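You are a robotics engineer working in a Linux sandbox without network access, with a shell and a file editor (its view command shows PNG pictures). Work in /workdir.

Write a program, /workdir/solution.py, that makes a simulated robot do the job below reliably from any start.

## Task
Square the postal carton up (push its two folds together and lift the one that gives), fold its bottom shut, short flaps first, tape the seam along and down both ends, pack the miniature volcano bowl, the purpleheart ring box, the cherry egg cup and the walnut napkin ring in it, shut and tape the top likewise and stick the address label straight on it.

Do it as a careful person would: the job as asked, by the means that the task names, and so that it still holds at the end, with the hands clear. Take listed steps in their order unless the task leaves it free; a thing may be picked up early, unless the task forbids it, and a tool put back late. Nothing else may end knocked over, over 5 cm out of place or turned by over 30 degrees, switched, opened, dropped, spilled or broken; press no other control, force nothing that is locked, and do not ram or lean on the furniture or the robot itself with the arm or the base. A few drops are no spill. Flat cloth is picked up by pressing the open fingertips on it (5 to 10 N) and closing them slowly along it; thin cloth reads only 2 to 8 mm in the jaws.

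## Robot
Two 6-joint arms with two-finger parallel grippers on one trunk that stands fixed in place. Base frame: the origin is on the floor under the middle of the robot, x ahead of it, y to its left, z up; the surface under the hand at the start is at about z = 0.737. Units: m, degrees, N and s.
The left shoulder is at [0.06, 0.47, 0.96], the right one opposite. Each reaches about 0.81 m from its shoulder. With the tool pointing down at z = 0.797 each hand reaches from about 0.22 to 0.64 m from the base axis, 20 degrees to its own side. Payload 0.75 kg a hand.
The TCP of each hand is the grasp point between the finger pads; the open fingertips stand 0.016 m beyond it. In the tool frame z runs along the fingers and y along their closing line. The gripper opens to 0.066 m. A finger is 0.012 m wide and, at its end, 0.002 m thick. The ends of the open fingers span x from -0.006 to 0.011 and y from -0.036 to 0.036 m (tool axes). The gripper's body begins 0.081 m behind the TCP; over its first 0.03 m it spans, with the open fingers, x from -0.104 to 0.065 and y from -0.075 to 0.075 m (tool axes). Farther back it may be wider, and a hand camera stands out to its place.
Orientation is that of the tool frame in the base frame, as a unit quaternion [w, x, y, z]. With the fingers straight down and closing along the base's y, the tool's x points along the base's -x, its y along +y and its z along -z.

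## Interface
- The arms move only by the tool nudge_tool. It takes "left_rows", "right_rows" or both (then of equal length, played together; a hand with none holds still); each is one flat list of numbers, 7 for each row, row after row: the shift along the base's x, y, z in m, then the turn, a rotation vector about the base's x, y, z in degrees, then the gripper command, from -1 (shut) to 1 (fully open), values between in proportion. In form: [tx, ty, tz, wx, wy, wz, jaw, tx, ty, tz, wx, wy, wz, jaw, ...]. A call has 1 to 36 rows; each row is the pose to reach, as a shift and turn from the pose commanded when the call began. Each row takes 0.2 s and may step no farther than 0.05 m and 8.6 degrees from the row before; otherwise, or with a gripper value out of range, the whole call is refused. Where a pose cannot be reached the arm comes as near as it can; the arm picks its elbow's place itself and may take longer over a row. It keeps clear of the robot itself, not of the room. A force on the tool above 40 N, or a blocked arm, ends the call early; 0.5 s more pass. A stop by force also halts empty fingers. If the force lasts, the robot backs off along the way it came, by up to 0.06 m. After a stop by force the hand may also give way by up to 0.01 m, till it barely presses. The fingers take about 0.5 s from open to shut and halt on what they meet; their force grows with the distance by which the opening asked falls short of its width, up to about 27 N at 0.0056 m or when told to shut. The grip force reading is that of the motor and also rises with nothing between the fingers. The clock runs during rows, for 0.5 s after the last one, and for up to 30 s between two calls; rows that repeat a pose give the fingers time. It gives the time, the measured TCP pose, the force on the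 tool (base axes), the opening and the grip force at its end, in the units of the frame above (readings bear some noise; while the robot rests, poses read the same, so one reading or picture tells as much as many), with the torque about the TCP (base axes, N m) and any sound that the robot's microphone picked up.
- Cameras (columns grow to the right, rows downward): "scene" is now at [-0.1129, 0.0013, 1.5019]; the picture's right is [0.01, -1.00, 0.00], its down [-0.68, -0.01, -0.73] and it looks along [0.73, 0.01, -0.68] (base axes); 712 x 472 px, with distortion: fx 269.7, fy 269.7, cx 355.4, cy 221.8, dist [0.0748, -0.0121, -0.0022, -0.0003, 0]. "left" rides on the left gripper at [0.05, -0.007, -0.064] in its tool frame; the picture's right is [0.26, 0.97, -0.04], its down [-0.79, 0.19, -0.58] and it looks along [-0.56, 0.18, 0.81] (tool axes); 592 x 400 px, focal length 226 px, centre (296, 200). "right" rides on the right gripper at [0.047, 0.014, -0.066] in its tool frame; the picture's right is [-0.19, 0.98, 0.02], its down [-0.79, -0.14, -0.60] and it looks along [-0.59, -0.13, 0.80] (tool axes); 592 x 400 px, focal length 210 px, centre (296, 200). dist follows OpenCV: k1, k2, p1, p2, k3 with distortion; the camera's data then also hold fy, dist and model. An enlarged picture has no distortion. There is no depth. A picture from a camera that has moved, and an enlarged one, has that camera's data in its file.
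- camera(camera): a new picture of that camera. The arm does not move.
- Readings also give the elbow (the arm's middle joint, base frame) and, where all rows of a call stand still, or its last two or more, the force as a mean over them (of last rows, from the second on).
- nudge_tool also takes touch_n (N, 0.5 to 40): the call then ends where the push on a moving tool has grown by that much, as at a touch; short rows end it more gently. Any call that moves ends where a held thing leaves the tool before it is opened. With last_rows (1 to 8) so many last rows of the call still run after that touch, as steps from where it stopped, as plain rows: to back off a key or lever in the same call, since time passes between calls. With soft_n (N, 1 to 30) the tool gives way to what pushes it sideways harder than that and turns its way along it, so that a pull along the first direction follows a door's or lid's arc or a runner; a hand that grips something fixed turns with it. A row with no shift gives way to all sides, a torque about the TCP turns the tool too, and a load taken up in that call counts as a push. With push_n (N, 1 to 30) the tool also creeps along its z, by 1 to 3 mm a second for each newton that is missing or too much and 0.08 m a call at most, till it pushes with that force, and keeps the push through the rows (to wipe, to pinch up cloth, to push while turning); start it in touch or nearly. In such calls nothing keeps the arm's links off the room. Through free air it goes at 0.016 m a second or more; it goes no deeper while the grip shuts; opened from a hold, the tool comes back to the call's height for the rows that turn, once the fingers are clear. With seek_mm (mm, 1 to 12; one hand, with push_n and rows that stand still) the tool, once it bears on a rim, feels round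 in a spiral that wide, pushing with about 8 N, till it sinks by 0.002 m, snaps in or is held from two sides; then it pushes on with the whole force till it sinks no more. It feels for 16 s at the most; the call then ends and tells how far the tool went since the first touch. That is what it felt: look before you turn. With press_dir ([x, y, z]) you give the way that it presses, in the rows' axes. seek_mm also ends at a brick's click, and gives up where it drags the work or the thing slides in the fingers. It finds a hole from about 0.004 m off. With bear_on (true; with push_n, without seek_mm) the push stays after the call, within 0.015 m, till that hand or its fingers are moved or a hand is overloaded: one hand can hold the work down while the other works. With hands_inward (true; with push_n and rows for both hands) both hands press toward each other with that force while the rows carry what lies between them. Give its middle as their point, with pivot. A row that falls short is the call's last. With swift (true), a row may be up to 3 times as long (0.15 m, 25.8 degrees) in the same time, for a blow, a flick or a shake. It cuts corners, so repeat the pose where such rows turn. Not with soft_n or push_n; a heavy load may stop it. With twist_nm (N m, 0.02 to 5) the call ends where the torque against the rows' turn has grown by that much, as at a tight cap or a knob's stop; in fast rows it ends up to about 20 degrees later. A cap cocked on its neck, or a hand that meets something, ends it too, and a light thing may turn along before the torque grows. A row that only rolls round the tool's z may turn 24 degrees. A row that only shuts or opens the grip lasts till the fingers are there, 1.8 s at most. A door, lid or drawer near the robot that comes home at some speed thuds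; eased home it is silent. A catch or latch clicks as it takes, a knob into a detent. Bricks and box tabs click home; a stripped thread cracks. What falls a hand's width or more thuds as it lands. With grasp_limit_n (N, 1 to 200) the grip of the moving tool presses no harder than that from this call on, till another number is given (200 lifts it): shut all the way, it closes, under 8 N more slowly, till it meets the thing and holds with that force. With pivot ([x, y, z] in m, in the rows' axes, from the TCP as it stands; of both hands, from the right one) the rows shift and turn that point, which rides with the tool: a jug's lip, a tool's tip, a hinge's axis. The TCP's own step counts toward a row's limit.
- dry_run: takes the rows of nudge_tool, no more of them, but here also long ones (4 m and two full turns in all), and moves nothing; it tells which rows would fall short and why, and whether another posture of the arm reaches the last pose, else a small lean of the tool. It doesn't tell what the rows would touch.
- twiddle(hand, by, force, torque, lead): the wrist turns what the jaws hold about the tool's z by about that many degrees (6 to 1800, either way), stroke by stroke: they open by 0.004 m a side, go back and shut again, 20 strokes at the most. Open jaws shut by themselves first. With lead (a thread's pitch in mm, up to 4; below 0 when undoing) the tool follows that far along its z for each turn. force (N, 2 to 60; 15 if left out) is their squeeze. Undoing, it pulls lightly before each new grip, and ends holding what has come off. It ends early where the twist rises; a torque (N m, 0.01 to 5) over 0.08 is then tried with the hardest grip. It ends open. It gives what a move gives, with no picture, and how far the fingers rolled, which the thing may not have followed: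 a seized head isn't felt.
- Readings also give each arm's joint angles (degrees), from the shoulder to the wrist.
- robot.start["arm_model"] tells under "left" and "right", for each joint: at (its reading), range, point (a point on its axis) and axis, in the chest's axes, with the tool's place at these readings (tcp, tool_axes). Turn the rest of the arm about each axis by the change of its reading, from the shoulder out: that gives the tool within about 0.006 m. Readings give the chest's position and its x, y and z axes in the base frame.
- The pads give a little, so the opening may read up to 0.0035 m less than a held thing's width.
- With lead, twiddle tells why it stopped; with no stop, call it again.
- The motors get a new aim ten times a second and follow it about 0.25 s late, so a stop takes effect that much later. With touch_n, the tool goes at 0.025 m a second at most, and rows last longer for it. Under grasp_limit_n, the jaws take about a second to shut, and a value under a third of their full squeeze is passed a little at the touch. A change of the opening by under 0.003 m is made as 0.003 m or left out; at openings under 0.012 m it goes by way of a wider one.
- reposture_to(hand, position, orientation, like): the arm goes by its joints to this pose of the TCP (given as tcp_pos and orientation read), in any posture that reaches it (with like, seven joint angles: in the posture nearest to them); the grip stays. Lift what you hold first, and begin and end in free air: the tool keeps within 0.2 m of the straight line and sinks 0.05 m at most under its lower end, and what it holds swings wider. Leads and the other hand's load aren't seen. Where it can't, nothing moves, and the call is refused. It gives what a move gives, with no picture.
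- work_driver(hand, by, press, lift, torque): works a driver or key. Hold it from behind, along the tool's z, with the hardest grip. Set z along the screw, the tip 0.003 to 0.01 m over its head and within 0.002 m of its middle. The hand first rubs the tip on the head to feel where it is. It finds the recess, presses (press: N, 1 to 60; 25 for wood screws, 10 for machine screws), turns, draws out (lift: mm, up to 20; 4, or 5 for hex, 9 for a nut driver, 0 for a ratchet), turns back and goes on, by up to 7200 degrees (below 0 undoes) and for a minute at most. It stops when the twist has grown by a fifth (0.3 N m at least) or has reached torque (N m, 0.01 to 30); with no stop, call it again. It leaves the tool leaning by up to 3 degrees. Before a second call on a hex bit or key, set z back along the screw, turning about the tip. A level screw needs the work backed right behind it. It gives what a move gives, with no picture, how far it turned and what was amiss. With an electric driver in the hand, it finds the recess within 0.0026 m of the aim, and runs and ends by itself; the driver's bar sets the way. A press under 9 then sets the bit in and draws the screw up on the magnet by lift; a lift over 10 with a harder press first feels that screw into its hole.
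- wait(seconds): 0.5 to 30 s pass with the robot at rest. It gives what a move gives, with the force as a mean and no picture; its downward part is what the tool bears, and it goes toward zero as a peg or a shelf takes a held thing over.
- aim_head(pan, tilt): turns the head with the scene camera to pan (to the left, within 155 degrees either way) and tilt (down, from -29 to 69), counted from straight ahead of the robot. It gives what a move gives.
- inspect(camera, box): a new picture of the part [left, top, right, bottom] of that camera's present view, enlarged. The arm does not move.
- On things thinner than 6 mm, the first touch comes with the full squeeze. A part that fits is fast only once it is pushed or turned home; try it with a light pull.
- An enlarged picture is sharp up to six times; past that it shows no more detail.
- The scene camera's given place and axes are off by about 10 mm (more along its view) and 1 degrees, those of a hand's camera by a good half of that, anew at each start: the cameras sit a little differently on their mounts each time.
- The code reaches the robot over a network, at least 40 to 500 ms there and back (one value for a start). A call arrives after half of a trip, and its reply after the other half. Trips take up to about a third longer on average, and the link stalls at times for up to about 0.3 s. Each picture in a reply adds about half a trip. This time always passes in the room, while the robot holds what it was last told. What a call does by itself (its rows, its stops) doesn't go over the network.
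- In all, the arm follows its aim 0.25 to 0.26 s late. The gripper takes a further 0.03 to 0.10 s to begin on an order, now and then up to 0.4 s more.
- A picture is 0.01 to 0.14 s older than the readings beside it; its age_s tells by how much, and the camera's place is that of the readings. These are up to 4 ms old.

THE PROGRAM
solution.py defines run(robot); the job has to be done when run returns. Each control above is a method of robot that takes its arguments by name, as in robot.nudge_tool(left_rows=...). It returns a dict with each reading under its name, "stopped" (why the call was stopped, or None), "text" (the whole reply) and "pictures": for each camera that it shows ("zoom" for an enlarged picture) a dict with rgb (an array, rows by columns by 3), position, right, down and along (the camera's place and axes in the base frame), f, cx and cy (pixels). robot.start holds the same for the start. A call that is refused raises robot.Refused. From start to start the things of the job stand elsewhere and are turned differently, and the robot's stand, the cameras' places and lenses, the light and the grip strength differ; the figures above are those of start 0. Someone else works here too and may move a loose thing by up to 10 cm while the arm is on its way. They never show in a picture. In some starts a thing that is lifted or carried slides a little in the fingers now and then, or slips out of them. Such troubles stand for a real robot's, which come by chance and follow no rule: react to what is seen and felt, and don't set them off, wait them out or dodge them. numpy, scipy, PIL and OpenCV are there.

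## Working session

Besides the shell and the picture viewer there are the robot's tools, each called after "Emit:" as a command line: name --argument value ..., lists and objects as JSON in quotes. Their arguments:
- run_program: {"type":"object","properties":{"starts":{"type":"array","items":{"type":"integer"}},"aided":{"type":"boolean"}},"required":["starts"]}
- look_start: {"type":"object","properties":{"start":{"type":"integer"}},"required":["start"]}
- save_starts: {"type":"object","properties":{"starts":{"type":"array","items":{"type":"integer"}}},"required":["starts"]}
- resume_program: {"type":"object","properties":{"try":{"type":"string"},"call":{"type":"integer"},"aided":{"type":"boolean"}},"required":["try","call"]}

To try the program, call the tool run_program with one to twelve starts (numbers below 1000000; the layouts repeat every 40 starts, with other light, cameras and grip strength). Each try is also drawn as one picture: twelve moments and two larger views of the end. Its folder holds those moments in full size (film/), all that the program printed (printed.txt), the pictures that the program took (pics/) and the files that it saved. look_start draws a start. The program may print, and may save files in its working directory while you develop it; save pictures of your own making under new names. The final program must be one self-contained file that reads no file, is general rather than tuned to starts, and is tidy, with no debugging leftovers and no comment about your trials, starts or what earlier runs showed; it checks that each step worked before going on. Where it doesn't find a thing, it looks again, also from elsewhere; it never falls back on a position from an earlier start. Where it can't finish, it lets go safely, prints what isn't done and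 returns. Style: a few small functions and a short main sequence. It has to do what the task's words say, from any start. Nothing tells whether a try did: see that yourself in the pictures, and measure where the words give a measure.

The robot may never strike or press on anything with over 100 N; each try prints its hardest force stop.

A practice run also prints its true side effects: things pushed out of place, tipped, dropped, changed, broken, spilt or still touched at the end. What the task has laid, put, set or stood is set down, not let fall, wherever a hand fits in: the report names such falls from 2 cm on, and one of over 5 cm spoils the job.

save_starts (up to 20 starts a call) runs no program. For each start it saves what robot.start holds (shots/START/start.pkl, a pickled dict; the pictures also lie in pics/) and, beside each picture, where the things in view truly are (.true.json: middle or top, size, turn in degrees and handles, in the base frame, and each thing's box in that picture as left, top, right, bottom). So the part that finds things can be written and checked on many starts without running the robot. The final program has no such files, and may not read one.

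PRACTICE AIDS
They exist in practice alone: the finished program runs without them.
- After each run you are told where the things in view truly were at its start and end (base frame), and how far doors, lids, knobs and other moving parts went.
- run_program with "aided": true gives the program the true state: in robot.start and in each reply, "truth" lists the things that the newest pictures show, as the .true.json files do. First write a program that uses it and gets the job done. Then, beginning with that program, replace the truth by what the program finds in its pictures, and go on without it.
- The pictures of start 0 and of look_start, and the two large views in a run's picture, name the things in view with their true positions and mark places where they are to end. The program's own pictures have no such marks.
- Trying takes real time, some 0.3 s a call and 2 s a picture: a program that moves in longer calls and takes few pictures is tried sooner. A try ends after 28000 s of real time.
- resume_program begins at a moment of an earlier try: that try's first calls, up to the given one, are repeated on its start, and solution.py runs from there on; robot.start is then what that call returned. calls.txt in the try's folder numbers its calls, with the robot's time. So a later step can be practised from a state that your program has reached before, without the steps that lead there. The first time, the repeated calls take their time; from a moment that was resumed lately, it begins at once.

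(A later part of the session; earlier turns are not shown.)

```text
truly, at the start (base frame, m): postal carton middle [0.386, -0.164, 0.743], turned 5.0 degrees; miniature volcano bowl middle [0.399, 0.034, 0.752], turned 169.0 degrees; postal carton inside top [0.39, -0.208, 0.82], turned 5.0 degrees; purpleheart ring box middle [0.372, 0.152, 0.762], turned 170.0 degrees; cherry egg cup middle [0.311, 0.004, 0.762], turned 22.0 degrees; walnut napkin ring middle [0.308, 0.147, 0.757], turned 29.0 degrees; address label middle [0.5, 0.074, 0.817], turned -90.0 degrees; red hex key middle [0.516, 0.214, 0.798], turned -117.0 degrees; postal carton left bottom flap middle [0.363, -0.251, 0.75], turned to 0.0 degrees (shut 90.0, open 0.0); postal carton front bottom flap middle [0.393, -0.252, 0.743], turned to 0.0 degrees (shut 90.0, open 0.0); label feeder middle [0.526, 0.074, 0.779], turned -90.0 degrees; postal carton left top flap middle [0.35, -0.081, 0.75], turned to 0.0 degrees (shut 90.0, open 0.0); postal carton left wall middle [0.356, -0.166, 0.75], turned to 2.0 degrees (shut 90.0, open 0.0); red tape gun middle [0.456, -0.381, 0.77], turned -22.0 degrees; postal carton front top flap middle [0.379, -0.075, 0.743], turned to 0.0 degrees (shut 90.0, open 0.0); jaw screw middle [0.426, 0.258, 0.775], turned 153.0 degrees
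truly, at the end (base frame, m): postal carton middle [0.432, -0.052, 0.794], turned -8.0 degrees; miniature volcano bowl middle [0.386, -0.092, 0.759], turned 115.0 degrees; postal carton inside top [0.42, -0.128, 0.749], turned -8.0 degrees; purpleheart ring box middle [0.499, -0.111, 0.771], turned -85.0 degrees; cherry egg cup middle [0.411, -0.164, 0.765], turned -167.0 degrees; walnut napkin ring middle [0.438, -0.123, 0.763], turned -23.0 degrees; address label middle [0.427, -0.098, 0.846], turned -99.0 degrees; jaw screw middle [0.344, 0.299, 0.775], turned 153.0 degrees; dovetail jaw middle [0.385, 0.523, 0.755], turned -42.0 degrees; jaw screw middle [0.385, 0.279, 0.775], turned 153.0 degrees; dovetail jaw middle [0.384, 0.654, 0.755], turned 84.0 degrees; screw rack middle [0.426, 0.258, 0.76], turned -117.0 degrees; red tape gun middle [0.447, -0.382, 0.77], turned -26.0 degrees; red hex key middle [0.516, 0.214, 0.798], turned -117.0 degrees; postal carton back top flap middle [0.421, -0.167, 0.844], turned to 90.1 degrees (shut 90.0, open 0.0); dovetail jaw middle [0.533, 0.602, 0.755], turned 72.0 degrees
truly, parts that move: postal carton left bottom flap turns from 90 (shut) to 0 (open) degrees: 0 at the start, 0 to 154.9 on the way, 89.7 at the end; postal carton front bottom flap turns from 90 (shut) to 0 (open) degrees: 0 at the start, -1.3 to 90.4 on the way, 90 at the end; postal carton left top flap turns from 90 (shut) to 0 (open) degrees: 0 at the start, -1.8 to 158.3 on the way, 92.2 at the end; postal carton left wall turns from 90 (shut) to 0 (open) degrees: 2 at the start, 2 to 135 on the way, 87.5 at the end; postal carton front top flap turns from 90 (shut) to 0 (open) degrees: 0 at the start, -32.7 to 90.4 on the way, 90.3 at the end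; postal carton back top flap turns from 90 (shut) to 0 (open) degrees: 0 at the start, -44.5 to 90.4 on the way, 90.1 at the end; postal carton back wall turns from 90 (shut) to 0 (open) degrees: 178 at the start, 45 to 178 on the way, 92.5 at the end; postal carton back bottom flap turns from 90 (shut) to 0 (open) degrees: 0 at the start, -11.6 to 90.4 on the way, 90 at the end
The carton is packed, taped and labelled.

start 416: the program ran to its end; ended at 1531 s after 645 calls; force stops 0; side effects: none; picture: runs/123_start416/film.png
truly, at the start (base frame, m): postal carton middle [0.426, -0.13, 0.75], turned -89.0 degrees; miniature volcano bowl middle [0.274, 0.127, 0.758], turned 46.0 degrees; postal carton inside top [0.382, -0.131, 0.827], turned -89.0 degrees; purpleheart ring box middle [0.451, 0.139, 0.769], turned -168.0 degrees; cherry egg cup middle [0.277, 0.029, 0.768], turned 65.0 degrees; walnut napkin ring middle [0.365, 0.15, 0.764], turned -89.0 degrees; address label middle [0.542, 0.073, 0.823], turned -89.0 degrees; postal carton back bottom flap middle [0.341, -0.281, 0.759], turned to 0.0 degrees (shut 90.0, open 0.0); jaw screw middle [0.334, 0.248, 0.782], turned -173.0 degrees; postal carton back wall middle [0.43, -0.279, 0.759], turned to 178.0 degrees (shut 90.0, open 0.0); jaw screw middle [0.38, 0.253, 0.782], turned -173.0 degrees; postal carton front bottom flap middle [0.338, -0.132, 0.75], turned to 0.0 degrees (shut 90.0, open 0.0); postal carton left bottom flap middle [0.341, -0.101, 0.756], turned to 0.0 degrees (shut 90.0, open 0.0); jaw screw middle [0.425, 0.258, 0.782], turned -173.0 degrees; postal carton left wall middle [0.426, -0.099, 0.756], turned to 2.0 degrees (shut 90.0, open 0.0);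 red hex key middle [0.525, 0.27, 0.805], turned -83.0 degrees
truly, at the end (base frame, m): postal carton middle [0.44, -0.02, 0.8], turned -18.0 degrees; miniature volcano bowl middle [0.388, -0.045, 0.765], turned 98.0 degrees; postal carton inside top [0.416, -0.094, 0.756], turned -18.0 degrees; purpleheart ring box middle [0.448, -0.062, 0.775], turned 166.0 degrees; cherry egg cup middle [0.396, -0.118, 0.773], turned -144.0 degrees; walnut napkin ring middle [0.454, -0.142, 0.771], turned 126.0 degrees; address label middle [0.427, -0.068, 0.853], turned -106.0 degrees; dovetail jaw middle [0.274, 0.479, 0.762], turned -11.0 degrees; dovetail jaw middle [0.327, 0.593, 0.762], turned 92.0 degrees; jaw screw middle [0.334, 0.248, 0.782], turned -173.0 degrees; jaw screw middle [0.38, 0.253, 0.782], turned -173.0 degrees; dovetail jaw middle [0.423, 0.579, 0.762], turned 117.0 degrees; jaw screw middle [0.425, 0.258, 0.782], turned -173.0 degrees; red hex key middle [0.525, 0.27, 0.805], turned -83.0 degrees; red tape gun middle [0.444, -0.475, 0.777], turned 40.0 degrees; screw rack middle [0.425, 0.258, 0.767], turned -83.0 degrees
truly, parts that move: postal carton back bottom flap turns from 90 (shut) to 0 (open) degrees: 0 at the start, -8.7 to 90.4 on the way, 90 at the end; postal carton back wall turns from 90 (shut) to 0 (open) degrees: 178 at the start, 45 to 178 on the way, 91.3 at the end; postal carton front bottom flap turns from 90 (shut) to 0 (open) degrees: 0 at the start, -1.4 to 90.4 on the way, 90 at the end; postal carton left bottom flap turns from 90 (shut) to 0 (open) degrees: 0 at the start, 0 to 152 on the way, 89.7 at the end; postal carton left wall turns from 90 (shut) to 0 (open) degrees: 2 at the start, 2 to 135 on the way, 88.7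 at the end; postal carton left top flap turns from 90 (shut) to 0 (open) degrees: 0 at the start, 0 to 150.5 on the way, 90 at the end; postal carton front top flap turns from 90 (shut) to 0 (open) degrees: 0 at the start, -37.6 to 90.3 on the way, 90.3 at the end; postal carton back top flap turns from 90 (shut) to 0 (open) degrees: 0 at the start, -44 to 90.3 on the way, 90.2 at the end
The carton is packed, taped and labelled.

start 417: the program ran to its end; ended at 1306 s after 666 calls; force stops 0; side effects: none; picture: runs/123_start417/film.png
truly, at the start (base frame, m): miniature volcano bowl middle [0.431, 0.15, 0.749], turned 29.0 degrees; postal carton inside top [0.411, -0.074, 0.817], turned -92.0 degrees; purpleheart ring box middle [0.341, 0.177, 0.759], turned -123.0 degrees; cherry egg cup middle [0.443, 0.22, 0.759], turned 172.0 degrees; walnut napkin ring middle [0.312, 0.061, 0.755], turned -99.0 degrees; address label middle [0.548, 0.147, 0.814], turned -79.0 degrees; postal carton front bottom flap middle [0.367, -0.072, 0.74], turned to 0.0 degrees (shut 90.0, open 0.0); postal carton left bottom flap middle [0.372, -0.042, 0.747], turned to 0.0 degrees (shut 90.0, open 0.0); postal carton back bottom flap middle [0.361, -0.222, 0.749], turned to 0.0 degrees (shut 90.0, open 0.0); postal carton left wall middle [0.457, -0.046, 0.747], turned to 2.0 degrees (shut 90.0, open 0.0); postal carton back wall middle [0.45, -0.226, 0.749], turned to 178.0 degrees (shut 90.0, open 0.0); postal carton left top flap middle [0.542, -0.049, 0.747], turned to 0.0 degrees (shut 90.0, open 0.0); postal carton front top flap middle [0.545, -0.079, 0.74], turned to 0.0 degrees (shut 90.0, open 0.0); postal carton back top flap middle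 [0.539, -0.229, 0.749], turned to 0.0 degrees (shut 90.0, open 0.0); red hex key middle [0.564, 0.285, 0.795], turned -106.0 degrees; screw rack middle [0.468, 0.313, 0.757], turned -106.0 degrees
truly, at the end (base frame, m): postal carton middle [0.407, -0.063, 0.791], turned -17.0 degrees; miniature volcano bowl middle [0.357, -0.093, 0.757], turned 107.0 degrees; postal carton inside top [0.384, -0.136, 0.746], turned -17.0 degrees; purpleheart ring box middle [0.428, -0.109, 0.766], turned -150.0 degrees; cherry egg cup middle [0.367, -0.159, 0.762], turned -52.0 degrees; walnut napkin ring middle [0.423, -0.186, 0.762], turned 112.0 degrees; address label middle [0.396, -0.109, 0.843], turned -107.0 degrees; dovetail jaw middle [0.373, 0.587, 0.752], turned 28.0 degrees; screw rack middle [0.468, 0.313, 0.757], turned -106.0 degrees; dovetail jaw middle [0.483, 0.587, 0.752], turned 154.0 degrees; red hex key middle [0.564, 0.285, 0.795], turned -106.0 degrees; dovetail jaw middle [0.326, 0.694, 0.752], turned 127.0 degrees; red tape gun middle [0.505, -0.424, 0.767], turned 18.0 degrees; postal carton back top flap middle [0.375, -0.174, 0.841], turned to 90.2 degrees (shut 90.0, open 0.0); postal carton back wall middle [0.364, -0.21, 0.791], turned to 91.1 degrees (shut 90.0, open 0.0); postal carton right top flap middle [0.451, -0.157, 0.838], turned to 90.0 degrees (shut 90.0, open 0.0)
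truly, parts that move: postal carton front bottom flap turns from 90 (shut) to 0 (open) degrees: 0 at the start, -1.4 to 90.5 on the way, 90 at the end; postal carton left bottom flap turns from 90 (shut) to 0 (open) degrees: 0 at the start, 0 to 153.5 on the way, 89.7 at the end; postal carton back bottom flap turns from 90 (shut) to 0 (open) degrees: 0 at the start, -11.1 to 90.5 on the way, 90 at the end; postal carton left wall turns from 90 (shut) to 0 (open) degrees: 2 at the start, 2 to 135 on the way, 88.9 at the end; postal carton back wall turns from 90 (shut) to 0 (open) degrees: 178 at the start, 45 to 178 on the way, 91.1 at the end; postal carton left top flap turns from 90 (shut) to 0 (open) degrees: 0 at the start, 0 to 151.7 on the way, 90 at the end; postal carton front top flap turns from 90 (shut) to 0 (open) degrees: 0 at the start, -37.7 to 90.3 on the way, 90.3 at the end; postal carton back top flap turns from 90 (shut) to 0 (open) degrees: 0 at the start, -45.7 to 90.3 on the way, 90.2 at the end
The carton is packed, taped and labelled.

start 418: the program ran to its end; ended at 1566 s after 702 calls; force stops 0; side effects: none; picture: runs/123_start418/film.png
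truly, at the start (base frame, m): postal carton middle [0.412, -0.072, 0.746], turned -111.0 degrees; miniature volcano bowl middle [0.454, 0.081, 0.755], turned 130.0 degrees; postal carton inside top [0.37, -0.057, 0.822], turned -111.0 degrees; purpleheart ring box middle [0.403, 0.127, 0.764], turned -103.0 degrees; cherry egg cup middle [0.287, 0.081, 0.763], turned 120.0 degrees; walnut napkin ring middle [0.451, 0.211, 0.761], turned -16.0 degrees; address label middle [0.581, 0.16, 0.819], turned -106.0 degrees; jaw screw middle [0.369, 0.294, 0.778], turned -169.0 degrees; postal carton back bottom flap middle [0.276, -0.181, 0.755], turned to 0.0 degrees (shut 90.0, open 0.0); jaw screw middle [0.414, 0.303, 0.778], turned -169.0 degrees; postal carton back wall middle [0.359, -0.213, 0.755], turned to 178.0 degrees (shut 90.0, open 0.0); jaw screw middle [0.459, 0.312, 0.778], turned -169.0 degrees; postal carton front bottom flap middle [0.329, -0.041, 0.746], turned to 0.0 degrees (shut 90.0, open 0.0); postal carton left bottom flap middle [0.343, -0.014, 0.752], turned to 0.0 degrees (shut 90.0, open 0.0); postal carton left wall middle [0.423, -0.044, 0.752], turned to 2.0 degrees (shut 90.0, open 0.0); red hex key middle [0.557, 0.332, 0.801], turned -79.0 degrees
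truly, at the end (base frame, m): postal carton middle [0.42, -0.055, 0.796], turned -17.0 degrees; miniature volcano bowl middle [0.365, -0.093, 0.762], turned 110.0 degrees; purpleheart ring box middle [0.422, -0.106, 0.77], turned -142.0 degrees; walnut napkin ring middle [0.433, -0.177, 0.768], turned -150.0 degrees; address label middle [0.406, -0.099, 0.849], turned -107.0 degrees; dovetail jaw middle [0.291, 0.53, 0.757], turned -14.0 degrees; jaw screw middle [0.369, 0.294, 0.778], turned -169.0 degrees; jaw screw middle [0.414, 0.303, 0.778], turned -169.0 degrees; jaw screw middle [0.459, 0.312, 0.778], turned -169.0 degrees; red hex key middle [0.557, 0.332, 0.801], turned -79.0 degrees; screw rack middle [0.459, 0.312, 0.762], turned -79.0 degrees; jaw screw middle [0.504, 0.321, 0.778], turned -169.0 degrees; dovetail jaw middle [0.448, 0.609, 0.757], turned 44.0 degrees; dovetail jaw middle [0.363, 0.666, 0.757], turned 77.0 degrees; red tape gun middle [0.482, -0.448, 0.773], turned 7.0 degrees; postal carton back top flap middle [0.389, -0.166, 0.847], turned to 90.1 degrees (shut 90.0, open 0.0)
truly, parts that move: postal carton back bottom flap turns from 90 (shut) to 0 (open) degrees: 0 at the start, -11 to 90.5 on the way, 90 at the end; postal carton back wall turns from 90 (shut) to 0 (open) degrees: 178 at the start, 45 to 178 on the way, 91.2 at the end; postal carton front bottom flap turns from 90 (shut) to 0 (open) degrees: 0 at the start, -0.7 to 90.5 on the way, 90 at the end; postal carton left bottom flap turns from 90 (shut) to 0 (open) degrees: 0 at the start, 0 to 153.8 on the way, 89.7 at the end; postal carton left wall turns from 90 (shut) to 0 (open) degrees: 2 at the start, 2 to 135 on the way, 88.8 at the end; postal carton left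 top flap turns from 90 (shut) to 0 (open) degrees: 0 at the start, 0 to 152.2 on the way, 90 at the end; postal carton front top flap turns from 90 (shut) to 0 (open) degrees: 0 at the start, -35 to 90.3 on the way, 90.3 at the end; postal carton back top flap turns from 90 (shut) to 0 (open) degrees: 0 at the start, -44.8 to 90.3 on the way, 90.1 at the end
The carton is packed, taped and labelled.

start 419: the program ran to its end; ended at 1360 s after 650 calls; force stops 0; side effects: none; picture: runs/123_start419/film.png
truly, at the start (base frame, m): postal carton middle [0.342, -0.149, 0.735], turned -85.0 degrees; miniature volcano bowl middle [0.485, 0.081, 0.744], turned -26.0 degrees; postal carton inside top [0.297, -0.152, 0.812], turned -85.0 degrees; purpleheart ring box middle [0.366, 0.071, 0.756], turned -64.0 degrees; cherry egg cup middle [0.294, 0.213, 0.754], turned 171.0 degrees; walnut napkin ring middle [0.43, 0.027, 0.749], turned 172.0 degrees; address label middle [0.578, 0.01, 0.809], turned -115.0 degrees; jaw screw middle [0.377, 0.201, 0.767], turned -168.0 degrees; postal carton left wall middle [0.339, -0.119, 0.742], turned to 2.0 degrees (shut 90.0, open 0.0); postal carton left bottom flap middle [0.255, -0.126, 0.742], turned to 0.0 degrees (shut 90.0, open 0.0); jaw screw middle [0.421, 0.211, 0.767], turned -168.0 degrees; postal carton front bottom flap middle [0.253, -0.156, 0.735], turned to 0.0 degrees (shut 90.0, open 0.0); postal carton left top flap middle [0.424, -0.111, 0.742], turned to 0.0 degrees (shut 90.0, open 0.0); postal carton front top flap middle [0.43, -0.141, 0.735], turned to 0.0 degrees (shut 90.0, open 0.0); postal carton back wall middle [0.355, -0.298, 0.744], turned to 178.0 degrees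 (shut 90.0, open 0.0); postal carton back bottom flap middle [0.267, -0.306, 0.744], turned to 0.0 degrees (shut 90.0, open 0.0)
truly, at the end (base frame, m): postal carton middle [0.432, -0.013, 0.786], turned -17.0 degrees; miniature volcano bowl middle [0.381, -0.047, 0.751], turned 108.0 degrees; postal carton inside top [0.41, -0.086, 0.741], turned -17.0 degrees; purpleheart ring box middle [0.445, -0.059, 0.762], turned -84.0 degrees; cherry egg cup middle [0.394, -0.11, 0.76], turned -55.0 degrees; walnut napkin ring middle [0.45, -0.137, 0.756], turned 50.0 degrees; address label middle [0.424, -0.057, 0.838], turned -106.0 degrees; dovetail jaw middle [0.33, 0.5, 0.747], turned 87.0 degrees; dovetail jaw middle [0.361, 0.381, 0.747], turned 26.0 degrees; dovetail jaw middle [0.456, 0.497, 0.747], turned 69.0 degrees; jaw screw middle [0.377, 0.201, 0.767], turned -168.0 degrees; red tape gun middle [0.457, -0.512, 0.762], turned 25.0 degrees; jaw screw middle [0.421, 0.211, 0.767], turned -168.0 degrees; dovetail jaw middle [0.544, 0.487, 0.747], turned 34.0 degrees; red hex key middle [0.564, 0.242, 0.79], turned -78.0 degrees; screw rack middle [0.466, 0.221, 0.752], turned -78.0 degrees
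truly, parts that move: postal carton left wall turns from 90 (shut) to 0 (open) degrees: 2 at the start, 2 to 135 on the way, 88.5 at the end; postal carton left bottom flap turns from 90 (shut) to 0 (open) degrees: 0 at the start, 0 to 153.7 on the way, 89.7 at the end; postal carton front bottom flap turns from 90 (shut) to 0 (open) degrees: 0 at the start, -0.8 to 90.5 on the way, 90 at the end; postal carton left top flap turns from 90 (shut) to 0 (open) degrees: 0 at the start, 0 to 149.7 on the way, 90 at the end; postal carton front top flap turns from 90 (shut) to 0 (open) degrees: 0 at the start, -40.1 to 90.3 on the way, 90.3 at the end; postal carton back wall turns from 90 (shut) to 0 (open) degrees: 178 at the start, 45 to 178 on the way, 91.5 at the end; postal carton back bottom flap turns from 90 (shut) to 0 (open) degrees: 0 at the start, -14 to 90.5 on the way, 90 at the end; postal carton back top flap turns from 90 (shut) to 0 (open) degrees: 0 at the start, -48.6 to 90.3 on the way, 90.2 at the end
The carton is packed, taped and labelled.

start 420: the program ran to its end; ended at 1359 s after 679 calls; force stops 0; side effects: none; picture: runs/123_start420/film.png
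truly, at the start (base frame, m): miniature volcano bowl middle [0.309, 0.111, 0.757], turned -73.0 degrees; postal carton inside top [0.462, -0.137, 0.825], turned -101.0 degrees; purpleheart ring box middle [0.318, 0.002, 0.766], turned -163.0 degrees; cherry egg cup middle [0.415, 0.145, 0.769], turned 6.0 degrees; walnut napkin ring middle [0.43, 0.06, 0.763], turned 46.0 degrees; address label middle [0.584, 0.055, 0.822], turned -90.0 degrees; jaw screw middle [0.352, 0.215, 0.781], turned -167.0 degrees; jaw screw middle [0.397, 0.226, 0.781], turned -167.0 degrees; postal carton front bottom flap middle [0.419, -0.128, 0.749], turned to 0.0 degrees (shut 90.0, open 0.0); postal carton left bottom flap middle [0.428, -0.1, 0.755], turned to 0.0 degrees (shut 90.0, open 0.0); postal carton back bottom flap middle [0.39, -0.276, 0.758], turned to 0.0 degrees (shut 90.0, open 0.0); jaw screw middle [0.441, 0.236, 0.781], turned -167.0 degrees; red hex key middle [0.539, 0.259, 0.804], turned -77.0 degrees; screw rack middle [0.441, 0.236, 0.765], turned -77.0 degrees; jaw screw middle [0.486, 0.247, 0.781], turned -167.0 degrees; postal carton left wall middle [0.512, -0.116, 0.755], turned to 2.0 degrees (shut 90.0, open 0.0)
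truly, at the end (base frame, m): postal carton middle [0.436, -0.022, 0.799], turned -20.0 degrees; miniature volcano bowl middle [0.385, -0.048, 0.765], turned -86.0 degrees; postal carton inside top [0.409, -0.095, 0.755], turned -20.0 degrees; purpleheart ring box middle [0.443, -0.068, 0.772], turned -163.0 degrees; cherry egg cup middle [0.394, -0.111, 0.772], turned -163.0 degrees; walnut napkin ring middle [0.448, -0.145, 0.77], turned -93.0 degrees; address label middle [0.423, -0.07, 0.852], turned -108.0 degrees; dovetail jaw middle [0.412, 0.394, 0.76], turned -41.0 degrees; dovetail jaw middle [0.364, 0.593, 0.76], turned 98.0 degrees; jaw screw middle [0.352, 0.215, 0.781], turned -167.0 degrees; jaw screw middle [0.397, 0.226, 0.781], turned -167.0 degrees; jaw screw middle [0.441, 0.236, 0.781], turned -167.0 degrees; red hex key middle [0.539, 0.259, 0.804], turned -77.0 degrees; red tape gun middle [0.486, -0.5, 0.776], turned 32.0 degrees; dovetail jaw middle [0.492, 0.593, 0.76], turned 124.0 degrees; screw rack middle [0.441, 0.236, 0.765], turned -77.0 degrees
truly, parts that move: postal carton front bottom flap turns from 90 (shut) to 0 (open) degrees: 0 at the start, -0.7 to 90.5 on the way, 90 at the end; postal carton left bottom flap turns from 90 (shut) to 0 (open) degrees: 0 at the start, 0 to 154.6 on the way, 89.7 at the end; postal carton back bottom flap turns from 90 (shut) to 0 (open) degrees: 0 at the start, -9.2 to 90.6 on the way, 90 at the end; postal carton left wall turns from 90 (shut) to 0 (open) degrees: 2 at the start, 2 to 135 on the way, 88.6 at the end; postal carton left top flap turns from 90 (shut) to 0 (open) degrees: 0 at the start, 0 to 150.2 on the way, 90 at the end; postal carton front top flap turns from 90 (shut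) to 0 (open) degrees: 0 at the start, -37 to 90.3 on the way, 90.3 at the end; postal carton back wall turns from 90 (shut) to 0 (open) degrees: 178 at the start, 45 to 178 on the way, 91.4 at the end; postal carton right bottom flap turns from 90 (shut) to 0 (open) degrees: -0 at the start, -0 to 155.5 on the way, 89.9 at the end
The carton is packed, taped and labelled.

start 421: the program ran to its end; ended at 1510 s after 777 calls; force stops 1, the hardest at 41 N; side effects: none; picture: runs/123_start421/film.png
truly, at the start (base frame, m): miniature volcano bowl middle [0.426, 0.099, 0.757], turned -28.0 degrees; postal carton inside top [0.433, -0.088, 0.824], turned -108.0 degrees; purpleheart ring box middle [0.46, 0.173, 0.765], turned 175.0 degrees; cherry egg cup middle [0.355, 0.101, 0.766], turned 122.0 degrees; walnut napkin ring middle [0.495, 0.107, 0.762], turned -97.0 degrees; address label middle [0.614, 0.147, 0.821], turned -106.0 degrees; jaw screw middle [0.414, 0.252, 0.78], turned -152.0 degrees; postal carton back bottom flap middle [0.345, -0.216, 0.757], turned to 0.0 degrees (shut 90.0, open 0.0); jaw screw middle [0.454, 0.273, 0.78], turned -152.0 degrees; postal carton front bottom flap middle [0.391, -0.074, 0.748], turned to 0.0 degrees (shut 90.0, open 0.0); postal carton back wall middle [0.429, -0.244, 0.757], turned to 178.0 degrees (shut 90.0, open 0.0); postal carton left bottom flap middle [0.405, -0.047, 0.754], turned to 0.0 degrees (shut 90.0, open 0.0); jaw screw middle [0.495, 0.294, 0.78], turned -152.0 degrees; postal carton left wall middle [0.485, -0.073, 0.754], turned to 2.0 degrees (shut 90.0, open 0.0); screw rack middle [0.495, 0.294, 0.764], turned -62.0 degrees; postal carton back top flap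 middle [0.513, -0.272, 0.757], turned to 0.0 degrees (shut 90.0, open 0.0)
truly, at the end (base frame, m): postal carton middle [0.488, -0.054, 0.798], turned -35.0 degrees; miniature volcano bowl middle [0.445, -0.081, 0.761], turned -97.0 degrees; postal carton inside top [0.444, -0.117, 0.754], turned -35.0 degrees; purpleheart ring box middle [0.476, -0.117, 0.771], turned 103.0 degrees; cherry egg cup middle [0.432, -0.146, 0.769], turned -152.0 degrees; walnut napkin ring middle [0.485, -0.205, 0.769], turned 96.0 degrees; address label middle [0.462, -0.093, 0.851], turned -124.0 degrees; dovetail jaw middle [0.41, 0.517, 0.759], turned 5.0 degrees; dovetail jaw middle [0.331, 0.588, 0.759], turned 99.0 degrees; jaw screw middle [0.414, 0.252, 0.78], turned -152.0 degrees; jaw screw middle [0.454, 0.273, 0.78], turned -152.0 degrees; red hex key middle [0.584, 0.341, 0.803], turned -62.0 degrees; jaw screw middle [0.495, 0.294, 0.78], turned -152.0 degrees; screw rack middle [0.495, 0.294, 0.764], turned -62.0 degrees; dovetail jaw middle [0.45, 0.64, 0.759], turned 102.0 degrees; postal carton back top flap middle [0.424, -0.15, 0.849], turned to 90.2 degrees (shut 90.0, open 0.0)
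truly, parts that move: postal carton back bottom flap turns from 90 (shut) to 0 (open) degrees: 0 at the start, -7.2 to 90.4 on the way, 90 at the end; postal carton front bottom flap turns from 90 (shut) to 0 (open) degrees: 0 at the start, -1.4 to 90.4 on the way, 90 at the end; postal carton back wall turns from 90 (shut) to 0 (open) degrees: 178 at the start, 45 to 178 on the way, 90.8 at the end; postal carton left bottom flap turns from 90 (shut) to 0 (open) degrees: 0 at the start, 0 to 153.6 on the way, 89.7 at the end; postal carton left wall turns from 90 (shut) to 0 (open) degrees: 2 at the start, 2 to 135 on the way, 89.2 at the end; postal carton back top flap turns from 90 (shut) to 0 (open) degrees: 0 at the start, -46.7 to 90.4 on the way, 90.2 at the end; postal carton left top flap turns from 90 (shut) to 0 (open) degrees: 0 at the start, 0 to 154.9 on the way, 90.8 at the end; postal carton front top flap turns from 90 (shut) to 0 (open) degrees: 0 at the start, -33.2 to 90.4 on the way, 90.3 at the end
Stopped, as a place is out of the left arm's reach. Not done: putting the tape gun back

start 422: the program ran to its end; ended at 1373 s after 712 calls; force stops 0; side effects: none; picture: runs/123_start422/film.png
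truly, at the start (base frame, m): postal carton middle [0.429, -0.083, 0.741], turned -89.0 degrees; miniature volcano bowl middle [0.277, 0.134, 0.75], turned 83.0 degrees; postal carton inside top [0.384, -0.084, 0.818], turned -89.0 degrees; purpleheart ring box middle [0.455, 0.044, 0.76], turned -100.0 degrees; cherry egg cup middle [0.456, 0.194, 0.758], turned 30.0 degrees; walnut napkin ring middle [0.323, 0.064, 0.755], turned -55.0 degrees; address label middle [0.544, 0.12, 0.814], turned -89.0 degrees; jaw screw middle [0.372, 0.305, 0.773], turned -179.0 degrees; jaw screw middle [0.418, 0.305, 0.773], turned -179.0 degrees; jaw screw middle [0.464, 0.306, 0.773], turned -179.0 degrees; red hex key middle [0.564, 0.308, 0.796], turned -89.0 degrees; screw rack middle [0.464, 0.306, 0.758], turned -89.0 degrees; label feeder middle [0.57, 0.12, 0.777], turned -89.0 degrees; postal carton back bottom flap middle [0.344, -0.235, 0.75], turned to 0.0 degrees (shut 90.0, open 0.0); postal carton front bottom flap middle [0.34, -0.085, 0.741], turned to 0.0 degrees (shut 90.0, open 0.0); postal carton left bottom flap middle [0.343, -0.055, 0.747], turned to 0.0 degrees (shut 90.0, open 0.0)
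truly, at the end (base frame, m): postal carton middle [0.43, -0.056, 0.792], turned -19.0 degrees; miniature volcano bowl middle [0.379, -0.09, 0.757], turned 98.0 degrees; postal carton inside top [0.405, -0.129, 0.747], turned -19.0 degrees; purpleheart ring box middle [0.437, -0.102, 0.766], turned -124.0 degrees; cherry egg cup middle [0.386, -0.149, 0.762], turned -169.0 degrees; walnut napkin ring middle [0.441, -0.179, 0.763], turned 159.0 degrees; address label middle [0.417, -0.102, 0.844], turned -109.0 degrees; dovetail jaw middle [0.32, 0.463, 0.753], turned 50.0 degrees; jaw screw middle [0.372, 0.305, 0.773], turned -179.0 degrees; jaw screw middle [0.418, 0.305, 0.773], turned -179.0 degrees; jaw screw middle [0.464, 0.306, 0.773], turned -179.0 degrees; dovetail jaw middle [0.303, 0.654, 0.753], turned 34.0 degrees; dovetail jaw middle [0.451, 0.591, 0.753], turned 139.0 degrees; screw rack middle [0.464, 0.306, 0.758], turned -89.0 degrees; red tape gun middle [0.436, -0.438, 0.768], turned 40.0 degrees; red hex key middle [0.564, 0.308, 0.796], turned -89.0 degrees
truly, parts that move: postal carton back bottom flap turns from 90 (shut) to 0 (open) degrees: 0 at the start, -11 to 90.4 on the way, 90 at the end; postal carton front bottom flap turns from 90 (shut) to 0 (open) degrees: 0 at the start, -1.5 to 90.4 on the way, 90 at the end; postal carton left bottom flap turns from 90 (shut) to 0 (open) degrees: 0 at the start, 0 to 154.1 on the way, 89.7 at the end; postal carton left wall turns from 90 (shut) to 0 (open) degrees: 2 at the start, 2 to 135 on the way, 89.1 at the end; postal carton left top flap turns from 90 (shut) to 0 (open) degrees: 0 at the start, 0 to 151.6 on the way, 90 at the end; postal carton front top flap turns from 90 (shut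) to 0 (open) degrees: 0 at the start, -35.1 to 90.3 on the way, 90.3 at the end; postal carton back wall turns from 90 (shut) to 0 (open) degrees: 178 at the start, 45 to 178 on the way, 90.9 at the end; postal carton back top flap turns from 90 (shut) to 0 (open) degrees: 0 at the start, -44.6 to 90.3 on the way, 90.2 at the end
The carton is packed, taped and labelled.

start 423: the program ran to its end; ended at 1350 s after 680 calls; force stops 0; side effects: none; picture: runs/123_start423/film.png
truly, at the start (base frame, m): postal carton middle [0.464, -0.086, 0.748], turned -92.0 degrees; miniature volcano bowl middle [0.308, 0.203, 0.757], turned 6.0 degrees; postal carton inside top [0.42, -0.085, 0.825], turned -92.0 degrees; purpleheart ring box middle [0.367, 0.11, 0.767], turned -79.0 degrees; cherry egg cup middle [0.395, 0.184, 0.767], turned 90.0 degrees; walnut napkin ring middle [0.436, 0.104, 0.762], turned -62.0 degrees; address label middle [0.56, 0.132, 0.821], turned -82.0 degrees; jaw screw middle [0.415, 0.323, 0.78], turned 167.0 degrees; red hex key middle [0.557, 0.29, 0.803], turned -103.0 degrees; jaw screw middle [0.37, 0.333, 0.78], turned 167.0 degrees; jaw screw middle [0.459, 0.313, 0.78], turned 167.0 degrees; jaw screw middle [0.504, 0.302, 0.78], turned 167.0 degrees; screw rack middle [0.459, 0.313, 0.765], turned -103.0 degrees; postal carton front bottom flap middle [0.376, -0.083, 0.748], turned to 0.0 degrees (shut 90.0, open 0.0); postal carton left bottom flap middle [0.381, -0.053, 0.754], turned to 0.0 degrees (shut 90.0, open 0.0); postal carton back bottom flap middle [0.37, -0.233, 0.757], turned to 0.0 degrees (shut 90.0, open 0.0)
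truly, at the end (base frame, m): postal carton middle [0.425, -0.021, 0.798], turned -17.0 degrees; miniature volcano bowl middle [0.376, -0.051, 0.764], turned 99.0 degrees; postal carton inside top [0.403, -0.094, 0.754], turned -17.0 degrees; purpleheart ring box middle [0.439, -0.061, 0.773], turned -81.0 degrees; cherry egg cup middle [0.386, -0.116, 0.772], turned -125.0 degrees; walnut napkin ring middle [0.441, -0.141, 0.769], turned 164.0 degrees; address label middle [0.412, -0.068, 0.851], turned -105.0 degrees; jaw screw middle [0.37, 0.333, 0.78], turned 167.0 degrees; jaw screw middle [0.415, 0.323, 0.78], turned 167.0 degrees; dovetail jaw middle [0.396, 0.516, 0.76], turned -32.0 degrees; jaw screw middle [0.459, 0.313, 0.78], turned 167.0 degrees; dovetail jaw middle [0.356, 0.635, 0.76], turned 125.0 degrees; screw rack middle [0.459, 0.313, 0.765], turned -103.0 degrees; jaw screw middle [0.504, 0.302, 0.78], turned 167.0 degrees; red hex key middle [0.557, 0.29, 0.803], turned -103.0 degrees; dovetail jaw middle [0.484, 0.588, 0.76], turned 119.0 degrees
truly, parts that move: postal carton front bottom flap turns from 90 (shut) to 0 (open) degrees: 0 at the start, 0 to 90.4 on the way, 90 at the end; postal carton left bottom flap turns from 90 (shut) to 0 (open) degrees: 0 at the start, 0 to 153.1 on the way, 89.7 at the end; postal carton back bottom flap turns from 90 (shut) to 0 (open) degrees: 0 at the start, -9.8 to 90.4 on the way, 90 at the end; postal carton left wall turns from 90 (shut) to 0 (open) degrees: 2 at the start, 2 to 135 on the way, 88.9 at the end; postal carton left top flap turns from 90 (shut) to 0 (open) degrees: 0 at the start, 0 to 153 on the way, 91.5 at the end; postal carton front top flap turns from 90 (shut) to 0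 (open) degrees: 0 at the start, -35.6 to 90.4 on the way, 90.3 at the end; postal carton back wall turns from 90 (shut) to 0 (open) degrees: 178 at the start, 45 to 178 on the way, 91.1 at the end; postal carton back top flap turns from 90 (shut) to 0 (open) degrees: 0 at the start, -45 to 90.4 on the way, 90.2 at the end
The carton is packed, taped and labelled.
```

```bash
cd /workdir; ls src; wc -l src/*; tail -130 runs/123_start421/calls.txt | cut -c1-150 | grep -v inspect | tail -100
```

```text
a_core.py
b_plan.py
c_vision.py
d_things.py
e_items.py
f_carton.py
g_tape.py
h_label.py
i_job.py
  241 src/a_core.py
  124 src/b_plan.py
  141 src/c_vision.py
  301 src/d_things.py
  137 src/e_items.py
  340 src/f_carton.py
  301 src/g_tape.py
   90 src/h_label.py
   75 src/i_job.py
 1750 total
652 1272.7 s nudge_tool
653 1277.2 s nudge_tool
655 1282.6 s nudge_tool
656 1282.7 s camera
658 1287.3 s nudge_tool
661 1292.8 s nudge_tool
662 1297.0 s nudge_tool
664 1299.3 s nudge_tool
665 1301.6 s nudge_tool
666 1305.8 s nudge_tool
667 1309.7 s nudge_tool
668 1313.1 s nudge_tool
670 1315.8 s nudge_tool
672 1317.3 s nudge_tool
673 1320.4 s nudge_tool
674 1321.7 s nudge_tool
675 1323.7 s nudge_tool
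676 1325.0 s nudge_tool
677 1327.8 s nudge_tool
678 1329.7 s nudge_tool
679 1330.9 s nudge_tool
680 1335.8 s nudge_tool
681 1340.4 s nudge_tool
685 1344.7 s nudge_tool
686 1345.9 s nudge_tool
687 1348.8 s nudge_tool
688 1349.6 s nudge_tool
689 1352.5 s nudge_tool
690 1353.3 s nudge_tool
691 1356.1 s nudge_tool
692 1357.0 s nudge_tool
693 1359.8 s nudge_tool
694 1360.6 s nudge_tool
695 1363.5 s nudge_tool
696 1364.4 s nudge_tool
697 1367.2 s nudge_tool
698 1368.0 s nudge_tool
699 1370.9 s nudge_tool
700 1372.1 s nudge_tool
701 1375.3 s nudge_tool
707 1404.2 s nudge_tool
708 1405.4 s nudge_tool
710 1410.6 s nudge_tool
711 1411.8 s nudge_tool
714 1419.7 s nudge_tool
715 1421.0 s nudge_tool
716 1422.9 s nudge_tool
717 1423.8 s reposture_to
718 1424.6 s reposture_to
719 1426.3 s wait
720 1427.5 s nudge_tool
721 1429.1 s nudge_tool
722 1430.8 s wait
723 1431.9 s nudge_tool
724 1432.9 s nudge_tool
725 1434.2 s nudge_tool
726 1437.0 s nudge_tool
727 1441.7 s nudge_tool
728 1442.9 s nudge_tool
732 1449.6 s wait
733 1450.8 s nudge_tool
734 1452.5 s nudge_tool
735 1454.1 s wait
736 1455.3 s nudge_tool
737 1456.9 s nudge_tool
738 1458.0 s nudge_tool
740 1460.3 s wait
741 1461.6 s nudge_tool
742 1463.2 s nudge_tool
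743 1464.8 s wait
744 1466.1 s nudge_tool
745 1467.7 s nudge_tool
746 1468.7 s nudge_tool
748 1471.0 s wait
749 1472.2 s nudge_tool
750 1473.8 s nudge_tool
751 1475.5 s wait
752 1476.7 s nudge_tool
753 1478.3 s nudge_tool
754 1479.5 s nudge_tool
756 1481.7 s wait
757 1482.9 s nudge_tool
758 1484.7 s nudge_tool
759 1486.3 s wait
760 1487.5 s nudge_tool
761 1489.2 s nudge_tool
762 1490.2 s nudge_tool
764 1492.4 s wait
765 1493.6 s nudge_tool
766 1495.2 s nudge_tool
767 1496.9 s wait
768 1498.1 s nudge_tool
769 1499.7 s nudge_tool
770 1500.8 s nudge_tool
772 1502.9 s wait
773 1504.1 s nudge_tool
774 1505.8 s nudge_tool
775 1507.4 s wait
776 1508.7 s nudge_tool
777 1510.3 s nudge_tool
```

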